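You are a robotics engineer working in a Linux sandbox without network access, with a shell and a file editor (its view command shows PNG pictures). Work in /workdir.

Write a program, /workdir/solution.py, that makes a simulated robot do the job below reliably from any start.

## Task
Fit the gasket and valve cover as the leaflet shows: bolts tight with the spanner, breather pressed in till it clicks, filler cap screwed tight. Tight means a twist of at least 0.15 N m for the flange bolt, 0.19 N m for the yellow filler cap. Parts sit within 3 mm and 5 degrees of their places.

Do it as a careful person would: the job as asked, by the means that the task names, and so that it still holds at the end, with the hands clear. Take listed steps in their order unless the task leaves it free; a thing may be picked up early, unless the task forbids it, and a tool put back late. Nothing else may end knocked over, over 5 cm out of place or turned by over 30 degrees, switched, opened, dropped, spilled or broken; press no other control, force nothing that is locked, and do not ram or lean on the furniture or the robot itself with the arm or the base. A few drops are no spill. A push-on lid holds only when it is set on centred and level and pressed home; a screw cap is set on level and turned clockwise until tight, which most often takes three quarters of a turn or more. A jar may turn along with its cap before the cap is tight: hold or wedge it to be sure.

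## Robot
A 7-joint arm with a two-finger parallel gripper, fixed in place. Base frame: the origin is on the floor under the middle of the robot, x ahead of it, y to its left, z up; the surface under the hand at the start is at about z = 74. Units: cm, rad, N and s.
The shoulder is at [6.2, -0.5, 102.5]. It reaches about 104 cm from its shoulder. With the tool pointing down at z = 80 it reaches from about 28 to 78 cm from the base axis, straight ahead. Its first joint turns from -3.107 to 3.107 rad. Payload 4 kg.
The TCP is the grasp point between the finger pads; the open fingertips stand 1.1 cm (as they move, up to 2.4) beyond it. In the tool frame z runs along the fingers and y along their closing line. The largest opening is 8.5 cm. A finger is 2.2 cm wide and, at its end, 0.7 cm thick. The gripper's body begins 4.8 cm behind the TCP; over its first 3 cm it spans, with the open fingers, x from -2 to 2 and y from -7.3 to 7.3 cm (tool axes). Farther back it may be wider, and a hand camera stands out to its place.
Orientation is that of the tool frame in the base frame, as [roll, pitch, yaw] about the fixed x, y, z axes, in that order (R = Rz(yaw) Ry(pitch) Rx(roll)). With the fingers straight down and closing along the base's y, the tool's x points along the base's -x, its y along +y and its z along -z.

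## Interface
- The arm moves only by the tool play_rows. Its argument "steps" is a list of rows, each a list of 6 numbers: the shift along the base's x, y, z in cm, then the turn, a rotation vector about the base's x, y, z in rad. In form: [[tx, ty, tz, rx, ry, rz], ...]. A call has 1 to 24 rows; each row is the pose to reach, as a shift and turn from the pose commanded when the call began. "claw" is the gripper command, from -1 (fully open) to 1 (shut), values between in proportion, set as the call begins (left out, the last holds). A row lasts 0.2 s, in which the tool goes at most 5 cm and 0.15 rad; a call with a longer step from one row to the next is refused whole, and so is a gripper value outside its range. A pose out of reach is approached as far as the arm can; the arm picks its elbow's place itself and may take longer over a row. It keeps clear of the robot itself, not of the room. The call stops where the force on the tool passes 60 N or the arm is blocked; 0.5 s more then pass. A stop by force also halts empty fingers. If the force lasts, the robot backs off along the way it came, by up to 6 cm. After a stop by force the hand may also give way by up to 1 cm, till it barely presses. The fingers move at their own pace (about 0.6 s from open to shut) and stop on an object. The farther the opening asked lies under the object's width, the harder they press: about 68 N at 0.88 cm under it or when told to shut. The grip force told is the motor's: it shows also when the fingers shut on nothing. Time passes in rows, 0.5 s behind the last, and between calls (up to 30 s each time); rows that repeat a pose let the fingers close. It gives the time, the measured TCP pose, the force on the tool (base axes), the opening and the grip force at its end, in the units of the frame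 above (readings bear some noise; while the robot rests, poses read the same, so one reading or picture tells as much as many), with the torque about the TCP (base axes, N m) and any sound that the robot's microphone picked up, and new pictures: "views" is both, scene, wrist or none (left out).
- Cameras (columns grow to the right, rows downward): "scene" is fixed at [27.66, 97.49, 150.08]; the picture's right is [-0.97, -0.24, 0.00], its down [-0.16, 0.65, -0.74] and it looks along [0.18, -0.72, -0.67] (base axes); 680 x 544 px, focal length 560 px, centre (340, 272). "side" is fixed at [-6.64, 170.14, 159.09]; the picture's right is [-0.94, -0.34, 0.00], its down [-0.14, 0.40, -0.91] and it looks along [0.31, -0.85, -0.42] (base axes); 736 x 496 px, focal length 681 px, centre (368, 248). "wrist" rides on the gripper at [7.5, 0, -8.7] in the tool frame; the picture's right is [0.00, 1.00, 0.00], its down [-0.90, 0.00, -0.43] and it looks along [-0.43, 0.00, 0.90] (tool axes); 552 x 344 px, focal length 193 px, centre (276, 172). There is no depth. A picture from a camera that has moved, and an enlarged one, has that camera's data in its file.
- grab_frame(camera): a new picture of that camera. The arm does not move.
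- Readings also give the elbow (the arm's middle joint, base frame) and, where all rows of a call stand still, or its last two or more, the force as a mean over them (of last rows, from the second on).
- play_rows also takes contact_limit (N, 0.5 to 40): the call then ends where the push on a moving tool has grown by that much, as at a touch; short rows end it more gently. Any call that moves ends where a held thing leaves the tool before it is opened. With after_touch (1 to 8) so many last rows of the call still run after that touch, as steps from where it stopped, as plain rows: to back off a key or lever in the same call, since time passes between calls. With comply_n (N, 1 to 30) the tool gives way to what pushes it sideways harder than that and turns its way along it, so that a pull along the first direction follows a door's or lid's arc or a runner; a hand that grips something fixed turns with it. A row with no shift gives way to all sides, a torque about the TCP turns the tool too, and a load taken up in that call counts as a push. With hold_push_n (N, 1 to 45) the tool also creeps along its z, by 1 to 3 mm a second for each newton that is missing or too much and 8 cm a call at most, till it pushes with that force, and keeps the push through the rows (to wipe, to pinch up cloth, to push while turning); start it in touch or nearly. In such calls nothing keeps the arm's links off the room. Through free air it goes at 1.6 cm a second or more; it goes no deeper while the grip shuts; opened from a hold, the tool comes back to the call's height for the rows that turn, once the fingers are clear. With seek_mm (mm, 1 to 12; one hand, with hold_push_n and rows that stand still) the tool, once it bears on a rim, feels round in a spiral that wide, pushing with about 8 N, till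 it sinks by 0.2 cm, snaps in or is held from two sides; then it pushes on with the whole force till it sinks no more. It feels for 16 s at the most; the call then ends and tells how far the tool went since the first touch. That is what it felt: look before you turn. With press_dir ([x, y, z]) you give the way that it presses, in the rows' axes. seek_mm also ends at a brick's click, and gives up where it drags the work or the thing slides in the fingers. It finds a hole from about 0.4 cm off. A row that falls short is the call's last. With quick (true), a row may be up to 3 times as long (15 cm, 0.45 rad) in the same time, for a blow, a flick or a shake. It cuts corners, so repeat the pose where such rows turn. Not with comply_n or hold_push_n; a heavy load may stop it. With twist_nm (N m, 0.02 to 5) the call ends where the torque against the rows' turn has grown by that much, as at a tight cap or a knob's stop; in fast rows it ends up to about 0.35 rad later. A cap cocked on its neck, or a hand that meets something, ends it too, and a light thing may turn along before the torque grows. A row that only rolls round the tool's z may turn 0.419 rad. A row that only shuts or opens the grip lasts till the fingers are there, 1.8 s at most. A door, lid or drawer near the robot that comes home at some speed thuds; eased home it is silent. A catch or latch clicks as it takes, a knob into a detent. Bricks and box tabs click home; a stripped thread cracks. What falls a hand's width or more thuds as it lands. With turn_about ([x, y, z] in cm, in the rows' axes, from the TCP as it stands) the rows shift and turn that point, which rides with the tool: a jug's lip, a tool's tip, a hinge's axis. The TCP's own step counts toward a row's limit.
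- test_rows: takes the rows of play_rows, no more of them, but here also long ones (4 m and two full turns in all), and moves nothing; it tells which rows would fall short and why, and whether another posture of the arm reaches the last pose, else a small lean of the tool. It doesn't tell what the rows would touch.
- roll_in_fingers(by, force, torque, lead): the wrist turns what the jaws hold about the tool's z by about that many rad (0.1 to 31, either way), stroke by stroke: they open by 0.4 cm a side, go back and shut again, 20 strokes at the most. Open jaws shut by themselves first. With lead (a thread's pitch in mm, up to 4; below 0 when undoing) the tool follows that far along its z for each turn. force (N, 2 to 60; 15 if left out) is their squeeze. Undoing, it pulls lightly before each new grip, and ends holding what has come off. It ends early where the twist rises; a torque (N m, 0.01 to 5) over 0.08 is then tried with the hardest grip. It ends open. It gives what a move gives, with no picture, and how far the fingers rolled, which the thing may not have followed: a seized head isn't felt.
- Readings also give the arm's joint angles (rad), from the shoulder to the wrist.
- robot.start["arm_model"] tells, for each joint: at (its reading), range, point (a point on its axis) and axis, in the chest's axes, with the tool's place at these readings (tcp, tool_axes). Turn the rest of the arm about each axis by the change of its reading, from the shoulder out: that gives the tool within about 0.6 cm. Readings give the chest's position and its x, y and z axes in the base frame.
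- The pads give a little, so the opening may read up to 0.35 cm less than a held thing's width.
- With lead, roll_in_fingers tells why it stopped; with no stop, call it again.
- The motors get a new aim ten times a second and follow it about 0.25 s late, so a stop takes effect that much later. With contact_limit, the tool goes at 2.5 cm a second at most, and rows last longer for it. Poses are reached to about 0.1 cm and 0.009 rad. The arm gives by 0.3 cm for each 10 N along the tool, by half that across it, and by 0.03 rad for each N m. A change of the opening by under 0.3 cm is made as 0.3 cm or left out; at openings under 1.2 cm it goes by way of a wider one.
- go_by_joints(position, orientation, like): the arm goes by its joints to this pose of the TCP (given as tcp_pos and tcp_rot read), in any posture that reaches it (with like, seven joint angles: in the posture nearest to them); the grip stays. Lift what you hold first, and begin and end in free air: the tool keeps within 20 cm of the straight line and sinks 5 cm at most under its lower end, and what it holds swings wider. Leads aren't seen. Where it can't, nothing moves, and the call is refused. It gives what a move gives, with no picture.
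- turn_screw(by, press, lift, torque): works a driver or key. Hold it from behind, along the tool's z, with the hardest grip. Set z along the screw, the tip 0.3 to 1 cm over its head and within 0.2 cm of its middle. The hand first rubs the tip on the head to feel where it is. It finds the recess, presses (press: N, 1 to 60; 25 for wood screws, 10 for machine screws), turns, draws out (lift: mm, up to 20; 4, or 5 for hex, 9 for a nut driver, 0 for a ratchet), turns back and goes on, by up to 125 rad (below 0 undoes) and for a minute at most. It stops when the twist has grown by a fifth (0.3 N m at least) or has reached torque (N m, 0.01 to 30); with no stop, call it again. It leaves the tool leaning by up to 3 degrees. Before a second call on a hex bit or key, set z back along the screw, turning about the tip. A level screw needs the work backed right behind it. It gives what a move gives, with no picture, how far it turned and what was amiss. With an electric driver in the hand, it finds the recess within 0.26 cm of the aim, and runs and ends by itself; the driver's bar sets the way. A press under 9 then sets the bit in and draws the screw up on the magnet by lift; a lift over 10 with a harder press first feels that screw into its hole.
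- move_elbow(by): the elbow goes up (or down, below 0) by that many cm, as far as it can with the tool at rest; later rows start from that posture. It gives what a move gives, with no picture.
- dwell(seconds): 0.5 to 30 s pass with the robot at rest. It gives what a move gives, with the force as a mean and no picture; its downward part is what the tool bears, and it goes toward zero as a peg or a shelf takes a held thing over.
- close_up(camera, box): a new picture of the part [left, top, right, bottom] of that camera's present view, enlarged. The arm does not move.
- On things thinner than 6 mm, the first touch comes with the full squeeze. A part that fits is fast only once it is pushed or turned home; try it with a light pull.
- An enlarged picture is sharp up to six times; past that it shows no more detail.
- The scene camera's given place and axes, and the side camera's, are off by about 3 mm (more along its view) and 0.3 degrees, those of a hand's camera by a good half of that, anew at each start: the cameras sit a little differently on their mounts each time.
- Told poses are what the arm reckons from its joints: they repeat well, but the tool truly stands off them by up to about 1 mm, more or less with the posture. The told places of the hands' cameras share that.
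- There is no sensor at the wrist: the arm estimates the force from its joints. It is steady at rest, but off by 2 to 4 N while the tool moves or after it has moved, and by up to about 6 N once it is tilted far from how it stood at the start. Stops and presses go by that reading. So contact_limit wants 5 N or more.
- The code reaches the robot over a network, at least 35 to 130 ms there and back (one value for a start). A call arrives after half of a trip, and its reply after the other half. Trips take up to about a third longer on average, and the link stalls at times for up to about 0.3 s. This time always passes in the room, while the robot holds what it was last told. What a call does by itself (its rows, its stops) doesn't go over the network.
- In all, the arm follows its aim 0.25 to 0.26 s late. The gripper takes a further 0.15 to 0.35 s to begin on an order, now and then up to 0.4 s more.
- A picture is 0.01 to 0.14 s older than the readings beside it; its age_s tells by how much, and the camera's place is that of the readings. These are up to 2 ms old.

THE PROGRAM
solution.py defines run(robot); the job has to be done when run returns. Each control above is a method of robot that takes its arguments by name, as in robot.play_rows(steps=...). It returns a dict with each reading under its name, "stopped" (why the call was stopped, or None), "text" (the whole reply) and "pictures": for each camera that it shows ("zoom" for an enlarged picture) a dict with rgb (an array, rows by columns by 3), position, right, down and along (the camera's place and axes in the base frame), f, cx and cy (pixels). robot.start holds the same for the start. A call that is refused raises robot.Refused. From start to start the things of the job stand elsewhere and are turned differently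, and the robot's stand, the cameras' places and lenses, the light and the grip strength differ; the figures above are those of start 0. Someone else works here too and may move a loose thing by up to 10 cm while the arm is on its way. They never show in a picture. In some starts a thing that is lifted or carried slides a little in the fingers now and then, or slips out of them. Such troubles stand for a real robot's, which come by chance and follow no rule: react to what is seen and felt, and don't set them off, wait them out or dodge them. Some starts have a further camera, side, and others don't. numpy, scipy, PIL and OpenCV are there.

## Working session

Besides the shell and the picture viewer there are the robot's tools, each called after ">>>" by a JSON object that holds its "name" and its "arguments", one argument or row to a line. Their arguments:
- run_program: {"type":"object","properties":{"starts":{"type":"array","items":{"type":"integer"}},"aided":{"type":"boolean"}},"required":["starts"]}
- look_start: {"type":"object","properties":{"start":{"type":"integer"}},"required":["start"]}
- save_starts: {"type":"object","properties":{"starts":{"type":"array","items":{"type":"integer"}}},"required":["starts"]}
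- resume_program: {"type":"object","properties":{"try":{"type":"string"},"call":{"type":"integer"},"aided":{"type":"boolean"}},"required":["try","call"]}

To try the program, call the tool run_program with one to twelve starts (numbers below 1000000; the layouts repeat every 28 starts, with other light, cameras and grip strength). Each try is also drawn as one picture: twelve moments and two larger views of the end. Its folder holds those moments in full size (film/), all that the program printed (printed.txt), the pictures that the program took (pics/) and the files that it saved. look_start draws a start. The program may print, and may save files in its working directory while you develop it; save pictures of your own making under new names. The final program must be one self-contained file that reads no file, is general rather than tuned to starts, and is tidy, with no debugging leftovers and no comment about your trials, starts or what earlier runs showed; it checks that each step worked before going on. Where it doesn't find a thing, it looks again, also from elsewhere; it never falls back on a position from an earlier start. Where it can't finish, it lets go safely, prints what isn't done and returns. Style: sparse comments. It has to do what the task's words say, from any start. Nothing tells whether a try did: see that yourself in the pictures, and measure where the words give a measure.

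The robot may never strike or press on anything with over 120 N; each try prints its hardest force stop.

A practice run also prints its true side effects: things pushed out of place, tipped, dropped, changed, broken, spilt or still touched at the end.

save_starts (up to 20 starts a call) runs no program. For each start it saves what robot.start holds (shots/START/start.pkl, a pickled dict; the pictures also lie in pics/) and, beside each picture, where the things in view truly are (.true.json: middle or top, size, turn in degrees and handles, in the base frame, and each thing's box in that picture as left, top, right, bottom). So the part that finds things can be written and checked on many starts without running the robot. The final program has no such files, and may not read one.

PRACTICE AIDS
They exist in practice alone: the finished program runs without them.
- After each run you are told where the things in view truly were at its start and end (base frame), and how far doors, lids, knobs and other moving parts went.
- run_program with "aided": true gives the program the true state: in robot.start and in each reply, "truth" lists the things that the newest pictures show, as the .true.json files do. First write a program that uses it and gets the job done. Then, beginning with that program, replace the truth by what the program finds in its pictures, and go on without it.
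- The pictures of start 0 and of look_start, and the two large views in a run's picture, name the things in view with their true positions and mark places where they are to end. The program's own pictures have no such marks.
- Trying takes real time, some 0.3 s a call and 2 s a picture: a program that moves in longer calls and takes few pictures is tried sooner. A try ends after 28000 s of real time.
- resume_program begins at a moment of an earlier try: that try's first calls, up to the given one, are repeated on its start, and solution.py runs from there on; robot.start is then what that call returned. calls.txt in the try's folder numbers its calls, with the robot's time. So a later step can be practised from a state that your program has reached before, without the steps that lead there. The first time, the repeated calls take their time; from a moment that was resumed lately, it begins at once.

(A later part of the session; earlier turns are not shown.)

```bash
cd /workdir && cat src/e_see.py src/f_bench.py src/g_holds.py
```

```text
# ---------------------------------------------------------------- seeing

def find_plate(views):
    """The green plate under the cylinder head, its x pointing away from the robot; or None."""
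    step, half = 0.5, (80, 100)
    frame = Pose([30, 0, TABLE + 0.8])
    plans = [view.plan(frame, half, step) for view in views]
    green = np.mean([green_cue(rgb) * seen for rgb, seen in plans], 0).astype(np.float32)
    gx, gy = np.meshgrid(*[np.arange(-44, 45) * step] * 2)
    best, found = 0.12, None
    for yaw in np.radians(np.arange(0, 180, 3)):
        u, v = np.abs(gx * np.cos(yaw) + gy * np.sin(yaw)), np.abs(gy * np.cos(yaw) - gx * np.sin(yaw))
        rim = (u < 9) & (v < 14) & ((u > 5.4) | (v > 12.7))
        kernel = np.where(rim, 1.0, -1.0 * ((u < 12) & (v < 17))) / rim.sum()
        _, score, _, spot = cv2.minMaxLoc(cv2.filter2D(green, -1, kernel, borderType=cv2.BORDER_CONSTANT))
        if score > best:
            p = frame(np.r_[np.array(spot) * step - half, 0])
            best, found = score, flat(p, bearing(p) + wrap(yaw - bearing(p), np.pi))
    return found


def find_leaflet(view, top):
    """The leaflet's stand behind the head, or None."""
    white = (grey_cue(view.rgb) * brightness(view.rgb)).astype(np.float32)
    along = np.linspace(-0.9, 0.9, 12)
    border = np.array([(a, s) for a in along for s in (-1, 1)] + [(s, a) for a in along for s in (-1, 1)])
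    outward = np.trunc(border) * [0.025, 0.035]
    places = np.stack(np.meshgrid(np.arange(10, 34, 0.7), np.arange(-22, 22, 0.7), [0]), -1).reshape(-1, 1, 3)
    best, found = 0.2, None
    for yaw in np.arange(-0.4, 0.41, 0.03):
        inner, outer = (sample(white, view.project(top(places + flat(np.zeros(3), yaw)(
            np.outer(b[:, 0], LEAFLET * Y) + np.outer(b[:, 1] + 1, LEAFLET * (X + Z) / 2)))))
            for b in (border - outward, border + outward))
        score = np.clip(inner - outer, -0.6, 0.6).mean(1)
        if score.max() > best:
            best, found = score.max(), top * flat(places[score.argmax(), 0], yaw)
    say('leaflet', best)  # DEV
    return found


def calibrate(finger_fits, block_fits):
    """The hand camera's true place against its told one, and the pose of the block that it saw."""
    block = block_fits[0].pose
    wobble = np.array([0.03] * 3 + [0.0008] * 3)
    prior = np.r_[[0.2] * 3, [0.004] * 3, 1, 1, 0.3, 1e-4, 1e-4, 0.1, np.tile(wobble, len(block_fits))]

    def misses(x):
        x = x * prior
        poses = [f.edges[0].view.tool for f in finger_fits]
        poses += [block * nudge(x[6:12]) * nudge(d) for d in x[12:].reshape(-1, 6)]
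        out = [x / prior]
        for fit, pose in zip(finger_fits + block_fits, poses):
            for e in fit.edges:
                moved = e.view.pose * (e.view.told * nudge(x[:6])).inv() * pose
                good = np.sqrt(e.weight) * (np.abs(e.misses(fit.pose)) < 1.5)
                out.append(e.misses(moved) * good * 6 / np.sqrt(len(good) + 20))
        return np.concatenate(out)

    x = least_squares(misses, np.zeros(len(prior)), diff_step=1e-4, method="lm").x * prior
    return nudge(x[:6]), block * nudge(x[6:12])


def unrolled(pose):
    """The pose turned about its x so that its y is level."""
    y = unit(np.cross(Z, pose.R[:, 0]))
    return Pose(pose.p, np.column_stack([pose.R[:, 0], y, np.cross(pose.R[:, 0], y)]))


def find(view, part, area, hiding=()):
    """The fits of what looks like the part in a view, lying in area (frame, half sizes)."""
    shape = part.shape
    rest = part.rest.shifted(Z * (area[0].p[2] - TABLE))
    fits = []
    for score, pose in spot(view, shape, rest, part.cue, area, hiding, part.count + 1):
        if score < 0.3:
            break
        fit = max((Fit([view], shape, pose.turned(Z * a, pose(shape.middle)), part.freedom,
                       1.5 if part is cover else 0.5, hiding) for a in (0, np.pi)), key=lambda f: f.quality)
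        fit.score = score * fit.quality
        if fit.quality > 0.4:
            fits.append(fit)
    return fits


def lettering(view, pose):
    """The share of dark print where the filler cap, lying so, bears its word."""
    red = view.plan(pose * Pose([0, 1.3, 2.1]), (0.9, 0.4), 0.03)[0][..., 0]
    return np.mean(red < 0.6 * np.percentile(red, 75))


def hexagon(view, middle, across):
    """The bearing of a corner of the level hexagon at middle."""
    step, half = 0.01, 1.0
    level = np.log(view.plan(Pose(middle), (half, half), step)[0] + 20.0)
    gx, gy = (gaussian_filter(level, (1.4, 1.4, 0), order=o) for o in ((0, 1, 0), (1, 0, 0)))
    tensor = gaussian_filter(((gx + 1j * gy) ** 2).sum(2), 1.0)
    tensor = np.dstack([tensor.real, tensor.imag]).astype(np.float32)
    facing = np.repeat(np.pi / 6 + np.arange(6) * np.pi / 3, 9)
    points = (across / 2 + 1j * np.tile(np.linspace(-0.25, 0.25, 9), 6)) * np.exp(1j * facing)

    def clarity(centres, yaw, scale):
        at = (np.reshape(centres, (-1, 1)) + scale * points * np.exp(1j * yaw)) / step
        seen = sample(tensor, np.dstack([at.real, at.imag]) + round(half / step))
        edge = seen[..., 0] * np.cos(2 * (facing + yaw)) + seen[..., 1] * np.sin(2 * (facing + yaw))
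        return np.log1p(np.sqrt(np.maximum(edge, 0)) / 0.015).mean(1)

    grid = np.arange(-0.04, 0.041, 0.02)
    centres = (grid + 1j * grid[:, None]).ravel()
    tries = [(yaw, scale) for yaw in np.arange(0, np.pi / 3, 0.04) for scale in (0.97, 1.0, 1.03)]
    scores = np.array([clarity(centres, *t) for t in tries])
    k, c = np.unravel_index(scores.argmax(), scores.shape)
    x = np.r_[centres[c].real, centres[c].imag, tries[k]]
    return minimize(lambda x: -clarity(x[0] + 1j * x[1], *x[2:])[0], x, method="Nelder-Mead",
                    options=dict(initial_simplex=np.vstack([x, x + 0.012 * np.eye(4)]), xatol=5e-4)).x[2]


# ---------------------------------------------------------------- keeping track of the bench

# What is fixed round the cylinder head, as boxes from the middle of its foot.
FIXTURES = ([((-27, -64, -5), (60, 64, 0)), ((-9, -14, 0), (9, 14, 0.8)),
             ((-5.5, -13, 0), (5.5, 13, HEAD_HEIGHT)), ((-1.9, -11, 0), (1.9, 11, HEAD_HEIGHT + 2.6)),
             ((-19, -8, 0), (-16, 8, 2.2)), ((-19, -10, 0), (-16, 10, 0.4)),
             ((-19, 19.5, 0), (-16, 22.5, 2.2)), ((-19, 17.7, 0), (-16, 24.3, 0.4)),
             ((-19, -33, 0), (-16, -21, 0.9)), ((-2.2, -38.5, 0), (0.2, -22.5, 0.9))]
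            + [((-8.7, y - 31.1, 0), (6.7, y - 29.9, 1.4)) for y in (-7.4, -2, 2, 7.4)]
            + [((x - 1.1, y - 1.1, HEAD_HEIGHT - 2), (x + 1.1, y + 1.1, HEAD_HEIGHT)) for x, y in BOLT_HOLES]
            + [((x - 0.45, y - 0.45, 0), (x + 0.45, y + 0.45, z)) for s in (-1, 1) for x, y, z in (
                (-17.5, 9 * s, 0.85), (-17.5, 21 + 2.4 * s, 0.85), (-17.5, -27 + 5 * s, 1.3),
                (-7.7, 12.7 * s, 1.25), (7.7, 12.7 * s, 1.25))])
SURVEY = ((-12, -26), (-15, 8), (-14, 42), (6, 32))
SURVEY_AGAIN = ((10, 4), (6, -18), (-19, -10), (-19, 24), (0, 20), (0, 52), (-8, -46))
OUTLOOKS = sorted(((turn, back, aside, more) for turn in (0, 0.4, -0.4, 0.9, -0.9, 1.5, -1.5, np.pi)
                   for back in (0, 0.15, -0.15, 0.3, -0.3, 0.45, 0.6, 0.8) for aside in (0, 0.2, -0.2, 0.5, -0.5)
                   for more in (0, 4, 9)), key=lambda o: abs(o[0]) + 2 * np.hypot(o[1], o[2]) + 0.08 * o[3])


def corners(frame, x, y):
    return frame([[i * x, j * y, 0] for i in (-1, 1) for j in (-1, 1)])


class Bench:
    """What is where, and the looking that finds it out."""

    def __init__(self, arm):
        self.arm = arm
        self.head = self.leaflet = None
        self.loose = {part: [] for part in PARTS}
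        self.fitted = {part: [] for part in PARTS}

    @property
    def top(self):
        return self.head.at_height(TABLE)

    def obstacles(self, skip=None):
        items = [(self.top, low, high) for low, high in FIXTURES]
        sheet = self.leaflet * Pose(R=rot(Y * np.arctan2(LEAFLET[0], LEAFLET[2])))
        items.append((sheet, (-1.2, -LEAFLET[1] - 1.2, 0), (14, LEAFLET[1] + 1.2, np.hypot(*LEAFLET[::2]) + 1)))
        for part in PARTS:
            for pose in self.loose[part] + self.fitted[part]:
                items += part.boxes(pose) if pose is not skip else []
        return Boxes(items)

    def hiding(self):
        return HEAD.placed(self.head) + [piece for pose in self.fitted[cover] for piece in COVER.placed(pose)]

    def go(self, goal, q=None, load=None):
        self.arm.go(goal, self.obstacles(), q, load)

    def look(self, target, distance, yaw=None, unlike=None):
        """Brings the hand camera to see target as steeply as it can, and well aside from the view unlike."""
        outward = heading(bearing(target - SHOULDER))
        yaw = bearing(outward) if yaw is None else yaw
        obstacles = self.obstacles()
        for turn, back, aside, more in OUTLOOKS:
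            tilt = np.cross(outward, Z) * back + outward * aside
            sight = rot(tilt) @ Z
            if unlike and sight @ unit(unlike.pose.p - target) > np.cos(0.42):
                continue
            pose = self.arm.eye(target, distance + more, yaw + turn, tilt)
            q = posture(pose, 0.25)
            beam = np.array([np.r_[target + sight * d, 1.0] for d in range(7, 18, 2)])
            if q is not None and obstacles.gaps(beam).min() > 0 and obstacles.to_arm(q, hand_spheres(FULLY_OPEN)) > 2:
                return self.arm.go(pose, obstacles, q)
        raise Trouble("a place cannot be looked at")

    def balance(self, view, camera):
        rgb, seen = view.plan(self.top * Pose([-8, 0, 0]), (17, 60), 0.5)
        colour = np.median(rgb[seen], 0)
        self.arm.gain[camera] = self.arm.gain[camera] * BENCH_COLOUR * colour.sum() / colour

    def find_head(self):
        arm = self.arm
        plate = find_plate([arm.cameras["scene"], arm.cameras["wrist"]])
        if plate is None:
            raise Trouble("the cylinder head was not found")
        self.head = plate.at_height(TABLE + HEAD_HEIGHT)
        self.balance(arm.cameras["scene"], "scene")
        self.leaflet = find_leaflet(arm.snap(plate.p, "scene", 999), self.top) or self.top * Pose(13 * X)
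        self.look(self.top([-12, 0, 0]), 42, self.head.yaw)
        self.balance(arm.snap(self.head.p, margin=999), "wrist")
        self.head = Fit([arm.snap(corners(self.head, 7.6, 13), margin=3)], HEAD, self.head, (2, 2, 0, 0, 0, 0.1), 2.0).pose
        pads = Shape([finger_pieces(arm.opening, Pose())[k] for k in (0, 1, 4, 5)], finger_cue)
        fingers = Fit([arm.snap(arm.pose(pads.points), margin=0.3)], pads, arm.pose, [0.3] * 3 + [0.005] * 3, 0.4)
        block, fits = self.top * Pose([-17.5, 0, 2.2]), []
        for turn in (1.4, 0, -1.4):
            self.look(block.p, 24, self.head.yaw + turn)
            fits.append(Fit([arm.snap(block(BLOCK.points), margin=2)], BLOCK, block, (1, 1, 0.3, 0, 0, 0.05), 0.7))
        arm.correction["wrist"], block = calibrate([fingers], fits)
        dev_log('cal', fingers.quality, *[f.quality for f in fits])  # DEV
        self.look(self.head.p, 27, self.head.yaw)
        fit = Fit(self.tiles(self.head), HEAD, self.head, (1, 1, 0, 0, 0, 0.05), 0.8)
        self.head = fit.pose
        say('head', self.head, fit.quality, 'corr', arm.correction["wrist"], 'block', self.head.inv() * block)  # DEV

    def tiles(self, frame, height=0.0):
        """Enlarged pictures of the two ends of the head, the gasket or the cover."""
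        return [self.arm.snap(frame(cuboid((-7.6, 3 * s, 0), (7.6, 13 * s, height))), margin=1) for s in (-1, 1)]

    def pictures(self, part, pose):
        if part.large:
            return self.tiles(pose, part.shape.points[:, 2].max())
        return [self.arm.snap(pose(part.shape.points), margin=1.0)]

    def scan(self, place, parts):
        area = self.top * Pose([place[0], place[1], 0])
        self.look(area.p, 42, self.head.yaw)
        view = self.arm.snap(corners(area, 15, 24))
        return {part: find(view, part, (area, (20, 28)), self.hiding()) for part in parts}

    def unknown(self, part, fits):
        for fit in sorted(fits, key=lambda f: -f.score):
            middle = part.shape.middle
            if all(np.linalg.norm(fit.pose(middle) - pose(middle)) > 1.0 for pose in self.loose[part]):
                yield unrolled(fit.pose)

    def survey(self):
        scans = [self.scan(place, PARTS) for place in SURVEY]
        for part in PARTS:
            for pose in self.unknown(part, [fit for scan in scans for fit in scan[part]]):
                if len(self.loose[part]) < part.count:
                    self.loose[part].append(pose)
            dev_log(part.name, *[(np.round(f.pose.p[:2]).tolist(), round(float(f.score), 2), round(float(f.quality), 2)) for s in scans for f in s[part]])  # DEV
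        say('survey', *[dev_err(part, pose) for part in PARTS for pose in self.loose[part]])  # DEV

    def measure(self, part, guess):
        """The pose of a part that lies near guess, from two sides; None if it is not there."""
        shape, distance = part.shape, 26 if part.large else 20
        hiding = self.hiding() if guess.p[2] < self.head.p[2] - 1 else []
        self.look(guess(shape.middle), distance)
        views = self.pictures(part, guess)
        turns = (0, np.pi) if part.round else (0, 0.5) if part is cap else (0,)
        fit = max((Fit(views, shape, guess.turned(Z * a, guess(shape.middle)), part.freedom + ASKEW, 0.6, hiding)
                   for a in turns), key=lambda f: f.quality)
        if fit.quality < 0.4:
            say('not there', part.name, fit.quality)  # DEV
            return None
        if part is cap:
            fit.pose = max((fit.pose * flat(np.zeros(3), k * np.pi / 3) for k in range(6)), key=partial(lettering, views[0]))
            say('lettering', np.array([lettering(views[0], fit.pose * flat(np.zeros(3), k * np.pi / 3)) for k in range(6)]))  # DEV
        self.look(fit.pose(shape.middle), distance, unlike=views[0])
        views += self.pictures(part, fit.pose)
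        free = Fit(views, shape, fit.pose, part.freedom + ASKEW, 0.5, hiding)
        lying = Fit(views, shape, flat(free.pose.p * [1, 1, 0], free.pose.yaw) * part.rest, part.freedom, 0.3, hiding)
        fit = lying if part.apart(free.pose, lying.pose) < (0.25 if part.round else 0.6) else free
        say('measure', part.name, fit is lying, part.apart(free.pose, lying.pose), free.quality, lying.quality, dev_err(part, fit.pose))  # DEV
        return None if free.quality < 0.4 else unrolled(fit.pose) if part.round else fit.pose

    def locate(self, part, guess=None):
        """Where a loose part lies now. If it is not at guess, it is looked for nearby and then all over."""
        places = SURVEY + SURVEY_AGAIN
        pose = guess and self.measure(part, guess)
        if guess:
            self.loose[part].remove(guess)
            places = (self.top.inv()(guess(part.shape.middle)),) + places
        for place in places:
            if not pose:
                candidates = self.unknown(part, self.scan(place, [part])[part])
                pose = next(filter(None, (self.measure(part, candidate) for candidate in candidates)), None)
        if not pose:
            raise Trouble("the %s was not found" % part.name)
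        self.loose[part].append(pose)
        return pose


# ---------------------------------------------------------------- ways to hold things

UPRIGHT = rot(Y * np.pi / 2)
HOVER = 4.0


def pinch(at, yaw, lean, width):
    """The tool pose whose pads reach down to the point at, the hand leaning towards its camera."""
    pose = down(np.zeros(3), yaw).turned(np.cross(Z, heading(yaw)) * lean)
    middle, corner = pose([[0.65 * np.clip(k * lean, -1, 1), 0, fingertip(width) - 0.45] for k in (1.2, 1e3)])
    return pose.shifted(at - np.r_[middle[:2], corner[2] - 0.45])


class Hold:
    """tool is the grasp in the thing's frame, held the thing in the tool's frame once the jaws have squared it."""

    def __init__(self, tool, width, gape, cost, squared=None, direct=True):
        self.tool, self.width, self.gape, self.cost, self.direct = tool, width, gape, cost, direct
        self.held = (squared or tool).inv()


def gasket_holds():
    for x, y, cost in ((-4.72, 4.3, 0), (-4.72, -4.3, 0), (4.72, 0, 1)):
        for side in (-1, 1):
            for lean in (0, -0.3, 0.3, -0.6):
                yield Hold(pinch([x, y, -0.1], side * np.pi / 2, lean, 1.35), 1.35, 3.0,
                           cost + (side * y > 0) + 3 * abs(lean), direct=abs(lean) < 0.4)
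    for y in (-12.1, 12.1):
        for yaw in (0, np.pi):
            for lean in (0, -0.3, -0.6):
                yield Hold(pinch([0, y, -0.1], yaw, lean, 1.55), 1.55, 3.0, 2 + abs(lean), direct=False)


def cover_holds():
    for lean in np.radians([0, -8, 8, -16, 16, -24, 24, -32, 32, -40, -48]):
        for quarter in range(4):
            width, gape, cost = (4.0, 6.2, 0) if quarter % 2 else (8.0, FULLY_OPEN, 2.5)
            yield Hold(pinch([0, -0.3, 3.65], quarter * np.pi / 2, lean, width), width, gape, cost + 3 * abs(lean))


def cap_holds():
    for yaw in (0, np.pi):
        for lean in (0, -0.25, 0.25, -0.5, 0.5, -0.75):
            square = pinch([0, 0, 2.3], yaw, lean, 1.2)
            for skew in (0, 0.35, -0.35):
                yield Hold(square.turned(Z * skew, np.zeros(3)), 1.2, 3.0 + 2 * abs(skew), 2 * abs(lean) + 3 * abs(skew),
                           square)
    for yaw in np.arange(6) * np.pi / 3:
        for lean in (0, -0.25, 0.25, -0.5, 0.5, -0.75):
            yield Hold(pinch([0, 0, 0.8], yaw, lean, 4.5), 4.5, 6.5, 1.5 + 2 * abs(lean))


def spanner_holds():
    for x, lean in ((-5.2, 0.0), (-5.2, 0.3), (-7.4, -0.35), (-9.0, -0.55), (-5.2, 0.6)):
        yield Hold(pinch([x, 0, -0.48], 0, lean, 0.9), 0.9, 2.6, abs(lean))


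def rod_holds(width, depths, place, ends):
    """Holds across a lying bolt or breather, the camera on the side that will be up, and between its ends."""
    for lean in (0.5, 0.25, 0.05, -0.25, -0.5, -0.75):
        for depth in depths:
            square = pinch([place(lean), 0, -depth], np.pi, lean, width)
            cost = 0.8 * abs(lean - 0.3) + 4 * (depths[0] - depth)
            for skew, roll in [(s, 0) for s in (0, 0.3, -0.3, 0.6, -0.6)] + [(0, r) for r in (0.1, -0.1, 0.2, -0.2)]:
                tool = square.turned(Z * skew, X * place(lean))
                for room in (1.3, 0.7):
                    gape = room + 2.2 * np.tan(abs(skew)) + width / np.cos(skew)
                    more = 4 * abs(skew) + 8 * abs(roll) + 1.3 - room
                    lying = Pose(R=rot(X * roll))
                    yield Hold(lying * tool, width, gape, cost + more, lying * square, direct=lean >= 0)
            if lean <= 0.25:
                yield Hold(pinch([place(0), 0, -depth], 0, lean, width), width, width + 1.2, cost, direct=False)
    length = ends[1] - ends[0]
    for yaw in (-np.pi / 2, np.pi / 2):
        for lean in (0, -0.25, 0.25, -0.5, 0.5, -0.75):
            for depth in (0.3, 0.1):
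                yield Hold(pinch([sum(ends) / 2, 0, -depth], yaw, lean, length), length, length + 1.3,
                           3 + abs(lean) - depth, direct=False)


HOLDS = {part: sorted(holds, key=lambda hold: hold.cost) for part, holds in (
    (gasket, gasket_holds()), (cover, cover_holds()), (cap, cap_holds()), (spanner, spanner_holds()),
    (bolt, rod_holds(0.58, (0.42, 0.3, 0.18), lambda lean: 1.3 + 0.3 * abs(lean), (-0.83, 4.3))),
    (breather, rod_holds(1.9, (0.75, 0.5, 0.25), lambda lean: -1.3 - 0.5 * abs(lean), (-3.4, 1.2))))}


def ease(pose, obstacles, widths, rise=HOVER, clearance=0.04):
    """How awkward it is to come down to pose, and the posture above it; None if it cannot be done."""
    spheres = np.vstack([hand_spheres(round(w, 1)) for w in widths])
    needed = clearance + 0.6 * ramp(spheres[:, 2], 0.0, -7.0)
    gaps = obstacles.gaps(carried(pose, spheres)) - needed
    if gaps.min() < 0:
        return None
    q = posture(pose)
    above = None if q is None else follow(q, between(pose, pose.shifted(rise * Z), 2))
    if above is None or obstacles.to_arm(q, HAND_BODY) < 0.6 or obstacles.to_arm(above, spheres) < 0.3:
        return None
    tight = max(1.0 - gaps[spheres[:, 2] < -2].min(), 0)
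    return max(awkwardness(q), awkwardness(above)) + tight, above


def easiest(goals, held, obstacles, widths, **options):
    """The goal to which a held thing is brought most easily, as (cost, goal, posture above it); or None."""
    ways = [(ease(goal * held.inv(), obstacles, widths, **options), goal) for goal in goals]
    return min(((way[0], goal, way[1]) for way, goal in ways if way), key=lambda w: w[0], default=None)


def choose_hold(holds, thing, obstacles, onward):
    """The best of the holds as (cost, hold, posture above it), or None; onward gives a hold's later cost, or None."""
    best = None
    for hold in holds:
        if best and hold.cost >= best[0]:
            break
        way = ease(thing * hold.tool, obstacles, (hold.width, hold.gape))
        later = way and onward(hold, obstacles)
        if later is not None and (not best or hold.cost + way[0] + later < best[0]):
            best = hold.cost + way[0] + later, hold, way[1]
    return best


def upright_at(point):
    return [Pose(point, rot(Z * a) @ UPRIGHT) for a in np.radians(np.arange(0, 360, 15))]
```

```bash
cd /workdir && cat src/h_hand.py; cat src/z_dev.py
```

```text
# ---------------------------------------------------------------- taking and setting down

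def cloud(points, spacing, radius, margin=0.0):
    """Spheres that fill the box round points, widened by margin."""
    low, high = points.min(0) - margin * (X + Y), points.max(0) + margin * (X + Y)
    return balls(*[np.linspace(a, b, int(np.ceil((b - a) / spacing)) + 1) for a, b in zip(low, high)], radius)


def towards(goals, room=1.4, rise=HOVER):
    """What it costs a hold to bring its part to one of the goals and to open there by room."""
    def onward(hold, obstacles):
        way = easiest(goals, hold.held, obstacles, (hold.width, min(hold.width + room, FULLY_OPEN)), rise=rise)
        return way and way[0]

    return onward


def remembered(onward):
    memo = {}

    def cost(hold, obstacles):
        key = tuple(np.round(hold.held(np.eye(3)).ravel(), 1))
        if key not in memo:
            memo[key] = onward(hold, obstacles)
        return memo[key]

    return cost


class Hand:
    def __init__(self, arm, bench):
        self.arm, self.bench = arm, bench
        self.part = self.hold = self.held = self.gripped = self.planned = self.likeness = self.origin = None

    @property
    def thing(self):
        return self.arm.pose * self.held

    def take(self, part, onward):
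        """Picks up a part in a hold that onward accepts, first moving it to a better place if need be."""
        bench, onward = self.bench, remembered(onward)
        direct = [hold for hold in HOLDS[part] if hold.direct]

        def effort(thing):
            for penalty, holds, later in ((0, direct, onward), (50, HOLDS[part], lambda *_: 0)):
                choice = choose_hold(holds, thing, bench.obstacles(thing), later)
                if choice:
                    return penalty + choice[0]
            return np.inf

        thing = min(bench.loose[part], key=effort, default=None)
        for _ in range(4):
            thing = bench.locate(part, thing)
            choice = choose_hold(direct, thing, bench.obstacles(thing), onward)
            if choice:
                return self.grasp(part, thing, *choice[1:])
            thing = self.move_aside(part, thing, lambda place, obstacles: choose_hold(direct[:12], place, obstacles, onward))
        raise Trouble("the %s cannot be taken as it is needed" % part.name)

    def free_places(self, part, thing, obstacles):
        top, middle = self.bench.top, part.shape.middle * (X + Y)
        lying = part.rest.shifted(Z * (TABLE - part.rest(part.shape.points)[:, 2].min()) - middle)
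        footprint = cloud(lying(part.shape.points) * (X + Y) + Z * (TABLE + 0.4), 1.0, 0.3, 1.2 if part.large else 3.5)
        spots = [top([x, y, -TABLE]) for x in range(-16, 9, 3) for y in range(-50, 51, 3)]
        spots.sort(key=lambda p: np.linalg.norm((p - thing.p)[:2]) + 2 * abs(np.linalg.norm((p - SHOULDER)[:2]) - 54))
        for p in spots:
            if obstacles.gaps(np.r_[p + Z * (TABLE + 7.1), 7.0][None]) > 0:
                for yaw in np.arange(12) * np.pi / 6:
                    if obstacles.gaps(carried(flat(p, yaw), footprint)).min() > 0:
                        yield flat(p, yaw) * lying

    def move_aside(self, part, thing, suits):
        obstacles = self.bench.obstacles(thing)
        places = list(islice((p for p in self.free_places(part, thing, obstacles) if suits(p, obstacles)), 24))
        choice = choose_hold(HOLDS[part], thing, obstacles, remembered(towards(places)))
        say('aside', part.name, len(places), bool(choice))  # DEV
        if not choice:
            dev_mark(DEV['job'], 'stuck')  # DEV
            raise Trouble("the %s cannot be reached" % part.name)
        self.grasp(part, thing, *choice[1:])
        return self.put_down(places)

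    def grasp(self, part, thing, hold, q):
        arm, bench = self.arm, self.bench
        arm.grip(hold.gape)
        bench.go((thing * hold.tool).shifted(HOVER * Z), q)
        fit = Fit(bench.pictures(part, thing), part.shape, thing, part.freedom, 0.4)
        now = unrolled(fit.pose) if part.round else fit.pose
        say('grasp', part.name, HOLDS[part].index(hold), hold.cost, hold.gape, 'hover', thing.inv() * now, fit.quality)  # DEV
        if fit.quality < 0.3 or part.apart(now, thing) > (0.8 if part.large else 0.4):
            raise Trouble("the %s is no longer where it was" % part.name)
        goal = now * hold.tool
        arm.settle(goal, contact_limit=10)
        if np.linalg.norm(arm.pose.p - goal.p) < 0.25:
            arm.grip(hold.width - 0.35 if part is gasket else 0)
        if abs(arm.opening - hold.width) > 0.3:
            last()  # DEV
            arm.grip(hold.gape)
            arm.shift(HOVER * Z)
            raise Trouble("the %s was not gripped" % part.name)
        bench.loose[part].remove(thing)
        self.part, self.hold, self.origin = part, hold, now
        self.held = self.gripped = hold.held.shifted(arm.pose.inv()(goal.p) * (X + Z))
        self.planned = hold.held
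        self.likeness = None if part.large else Likeness(self.picture(), part.shape.placed(self.thing))
        arm.shift(HOVER * Z, step=0.8, contact_limit=25)
        self.check()

    def check(self):
        if abs(self.arm.opening - self.hold.width) > 0.35:
            part, self.part = self.part, None
            self.bench.loose[part].append(flat(self.thing.p * (X + Y), self.origin.yaw) * part.rest)
            raise Trouble("the %s slipped out of the fingers" % part.name)

    def picture(self):
        return self.arm.snap((self.arm.pose * self.gripped)(self.part.shape.points), margin=1.2)

    def follow(self, held):
        """Takes note of where the part now sits in the hand; plans are made anew only after a real slide."""
        say('follow', self.held.inv() * held, dev_err(self.part, self.arm.pose * held, self.arm.pose))  # DEV
        self.held = held
        change = self.planned * held.inv()
        if np.linalg.norm(change.p) > 0.4 or np.linalg.norm(rotvec(change.R)) > 0.06:
            self.planned = held

    def sight(self, views, shape):
        """Fits a shape of the held part, which can slide and pitch between the pads; returns how well."""
        pads = Pose(Z * (fingertip(self.arm.opening) - 0.5), self.held.R if self.part is spanner else None)
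        freedom = (0.4, 0.03, 0.04, 0.01, 0.1, 0.01) if self.part is spanner else (0.6, 0.04, 0.4, 0.02, 0.2, 0.02)
        fit = Fit(views, shape.moved(pads.inv() * self.held), self.arm.pose * pads, freedom, 0.6 if self.part.large else 0.3)
        say('sight', fit.quality)  # DEV
        if fit.quality > 0.4:
            self.follow(self.arm.pose.inv() * fit.pose * pads.inv() * self.held)
        return fit.quality

    def watch(self):
        """Follows any slide of the part in the fingers."""
        self.check()
        if not self.part.large:
            self.follow(self.likeness.slide(self.picture()) * self.gripped)
        elif self.sight(self.bench.pictures(self.part, self.thing), self.part.shape) < 0.4:
            raise Trouble("the %s has turned in the fingers" % self.part.name)

    def carry(self, goals, room=1.4, rise=HOVER):
        """Brings the part over the goal that is easiest to reach, and returns that goal."""
        widths = (self.hold.width, min(self.hold.width + room, FULLY_OPEN))
        for _ in range(4):
            planned = self.planned
            way = easiest(goals, planned, self.bench.obstacles(), widths, rise=rise)
            if not way:
                break
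            _, goal, q = way
            load = carried(self.held, cloud(self.part.shape.points, 3.0, 0.1))
            try:
                self.bench.go((goal * planned.inv()).shifted(rise * Z), q, load)
            finally:
                self.check()
            self.watch()
            if self.planned is planned:
                return goal
        raise Trouble("the %s cannot be brought to its place" % self.part.name)

    def steer(self, goal, point=(0, 0, 0)):
        """Brings the part to goal, most exactly at its point."""
        stop = self.arm.settle(goal * self.held.inv(), self.held(point), contact_limit=10)
        self.check()
        return stop

    def lower(self, goal, force, beyond=0.4):
        """Lowers the part until it bears on something; returns how far above goal that is."""
        for _ in range(2):
            before = self.thing.p[2] - goal.p[2]
            self.arm.shift(-(before + beyond) * Z, step=0.15, contact_limit=force)
            self.check()
            left = self.thing.p[2] - goal.p[2]
            if left < 0.3:
                break
        return left

    def release(self, width, away=HOVER * Z):
        """Lets go and draws back; returns where the part was left."""
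        part, thing, self.part = self.part, self.thing, None
        self.bench.loose[part].append(thing)
        self.arm.grip(min(width, FULLY_OPEN))
        self.arm.shift(away, step=0.8, contact_limit=25)
        return thing

    def put_down(self, places):
        goal = self.carry(places)
        self.steer(goal.shifted(0.7 * Z))
        self.lower(goal, 8, beyond=0.15)
        return self.release(self.hold.width + 1.4)

    def let_go(self):
        """Gets clear after a mishap, putting back whatever is still held."""
        arm = self.arm
        if self.part is None and arm.reply["finger_force"] > 5:
            arm.grip(min(arm.opening + 1.2, FULLY_OPEN))
        arm.shift(3 * Z, contact_limit=25)
        if self.part:
            try:
                self.put_down([self.origin])
            except Trouble:
                if self.part:
                    self.lower(self.origin, 8)
                    self.release(self.hold.width + 1.4)


# DEV-ONLY SECTION
import pickle, inspect, time
DEV = dict(n=0, truth=None, log=None)
STD = ('clock','tcp_pos','tcp_rot','ft_force','torque','opening','finger_force','joint angles','elbow','chest position','chest axes',"joints allow a turn about the tool's z of")
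def dev_log(*a):
    if DEV['log'] is None: DEV['log'] = open('log.txt', 'w')
    builtins.print(*a, file=DEV['log'], flush=True)
def dev_picture(reply, view, camera):
    DEV['n'] += 1
    who = [f.function for f in inspect.stack(0)[2:6]]
    view.number = DEV['n']
    pic = dict(reply['pictures']['zoom']); pic['rgb'] = cv2.imencode('.png', view.rgb)[1]
    pickle.dump(dict(pic=pic, p=view.tool.p, R=view.tool.R, cp=view.pose.p, cR=view.pose.R, truth=reply.get('truth'), opening=view.opening, who=who, camera=camera), open('v%03d.pkl' % DEV['n'], 'wb'))
    dev_log('PIC', DEV['n'], camera, who)
class DevRobot:
    def __init__(self, robot):
        self.r = robot; self.Refused = robot.Refused; self.n = 0
        s = dict(robot.start)
        if 'arm_model' not in s or s.get('clock', 1) > 0:
            s = dict(robot.dwell(seconds=0.5)); s['pictures'] = {}
            for k in ('wrist', 'scene', 'side'):
                s['pictures'][k] = robot.grab_frame(camera=k)['pictures'][k]
            self.n = 4
        self.start = s
    def __getattr__(self, name):
        def f(**kw):
            r = getattr(self.r, name)(**kw)
            self.n += 1
            if r.get('truth'): DEV['truth'] = r['truth']
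            if 'tcp_pos' in r:
                k = {a: round(b, 2) if isinstance(b, float) else b for a, b in kw.items() if a not in ('steps', 'like', 'position', 'orientation')}
                extra = [l for l in r['text'].split('\n') if l.split(':')[0] not in STD and l != r['stopped'] and not l.startswith('stops so')]
                who = [x.function for x in inspect.stack(0)[1:7] if x.function not in ('play', 'line', 'call', 'shift', 'run', '<module>')][:2]
                DEV['line'] = ' '.join(map(str, (self.n, r['clock'], name[:4], k, r['tcp_pos'], r['tcp_rot'], 'F', r['ft_force'], 'T', r['torque'], 'o', r['opening'], r['finger_force'], (r['stopped'] or '').split('; the commanded')[0], extra or '')))
                dev_log(DEV['line'], '/'.join(who), 'q', r['joint angles'])
            return r
        return f
def say(*a):
    a = [np.round(x, 2).tolist() if isinstance(x, (np.ndarray, float)) else '<%s %s>' % (np.round(x.p, 2).tolist(), np.round(np.degrees(rotvec(x.R)), 1).tolist()) if isinstance(x, Pose) else x for x in a]
    dev_log('#', *a)
def last(tag=''): dev_log('#', DEV['line'])
def tru(name): return [t for t in DEV['truth'] or [] if name in t['name']]

def dev_fit(fit, views):
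    import os
    DEV['f'] = DEV.get('f', 0) + 1
    rec = [(getattr(e.view, 'number', 0), e.view.project(fit.pose(e.points)).astype(np.float32), e.found.astype(np.float32), e.weight.astype(np.float32)) for e in fit.edges]
    pickle.dump((rec, fit.quality, fit.pose.p, fit.pose.R), open('fits.pkl', 'ab'))
def tru(name): return [(t['centre'], t['yaw'], t['tilt']) for t in DEV['truth'] or [] if name in t['name']]

def dev_err(part, pose, frame=None):
    c = pose(part.shape.middle * ([1, 0, 0] if part is spanner else 1)); T = tru(part.name)
    if not T: return part.name[:3] + '?'
    t = min(T, key=lambda t: np.linalg.norm(t[0] - c)); d = np.array(t[0]) - c
    if frame: d = d @ frame.R
    return '%s(%d,%d,%d;%d)' % (part.name[:3], *np.round(d * 10), t[2])
def dev_enc(x):
    if isinstance(x, Pose): return ('POSE', x.p.tolist(), x.R.tolist())
    if isinstance(x, Part): return ('PART', PARTS.index(x))
    if isinstance(x, Hold): return [('HOLD', i, HOLDS[p].index(x)) for i, p in enumerate(PARTS) if x in HOLDS[p]][0]
    if isinstance(x, np.ndarray): return ('ARR', x.tolist())
    if isinstance(x, dict): return {dev_enc(k): dev_enc(v) for k, v in x.items() if not isinstance(v, (Arm, Bench, View, Hand))}
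    if isinstance(x, Likeness): return ('LIKE', dev_enc(vars(x)))
    if isinstance(x, list): return [dev_enc(v) for v in x]
    if isinstance(x, np.generic): return x.item()
    return x if isinstance(x, (int, float, str, set, tuple)) else None
def dev_dec(x):
    if isinstance(x, tuple) and x and x[0] == 'LIKE': o = Likeness.__new__(Likeness); vars(o).update(dev_dec(x[1])); return o
    if isinstance(x, tuple) and x and x[0] == 'POSE': return Pose(x[1], x[2])
    if isinstance(x, tuple) and x and x[0] == 'PART': return PARTS[x[1]]
    if isinstance(x, tuple) and x and x[0] == 'HOLD': return HOLDS[PARTS[x[1]]][x[2]]
    if isinstance(x, tuple) and x and x[0] == 'ARR': return np.array(x[1])
    if isinstance(x, dict): return {dev_dec(k): dev_dec(v) for k, v in x.items()}
    if isinstance(x, list): return [dev_dec(v) for v in x]
    return x
def dev_mark(job, name):
    dev_log('MARK', name, job.arm.robot.n, DEV.get('name'), 'cpu %.0f' % time.process_time())
    open('state_%s.txt' % name, 'w').write(repr(dev_enc(dict(step=DEV.get('step'), n=job.arm.robot.n, arm=dict(correction=job.arm.correction, gain=job.arm.gain, aim=job.arm.aim), bench=vars(job.bench), hand=vars(job.hand), job=vars(job)))))
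STATE = None
STOP = 99
def dev_steps(job, steps):
    DEV['job'], DEV['troubles'], first = job, [], 0
    if STATE:
        s = dev_dec(STATE); first = s['step']
        for o, k in ((job.arm, 'arm'), (job.bench, 'bench'), (job.hand, 'hand'), (job, 'job')): vars(o).update({a: b for a, b in s[k].items() if b is not None})
        job.arm.robot.n += s['n']
    def wrapped(i, name, step):
        def f():
            again = DEV.get('step') == i
            DEV['step'], DEV['name'], DEV['again'] = i, name, DEV['again'] + 'r' if again else ''
            dev_mark(job, str(i) + DEV['again']); step()
        return name, f
    return [wrapped(i, *s) for i, s in enumerate(steps)][first:STOP]
def dev_trouble(name, trouble):
    dev_log('# TROUBLE', name, trouble); DEV['troubles'].append('%d %s' % (DEV['step'], str(trouble)[:60]))
import builtins
def print(*a): dev_log('PRINT', *a)
def dev_end(steps):
    builtins.print('FAILED at ' + steps[0][0] if steps else 'DONE', '; '.join(DEV['troubles']))
    dev_log('# END', 'FAILED at ' + steps[0][0] if steps else 'DONE')
```

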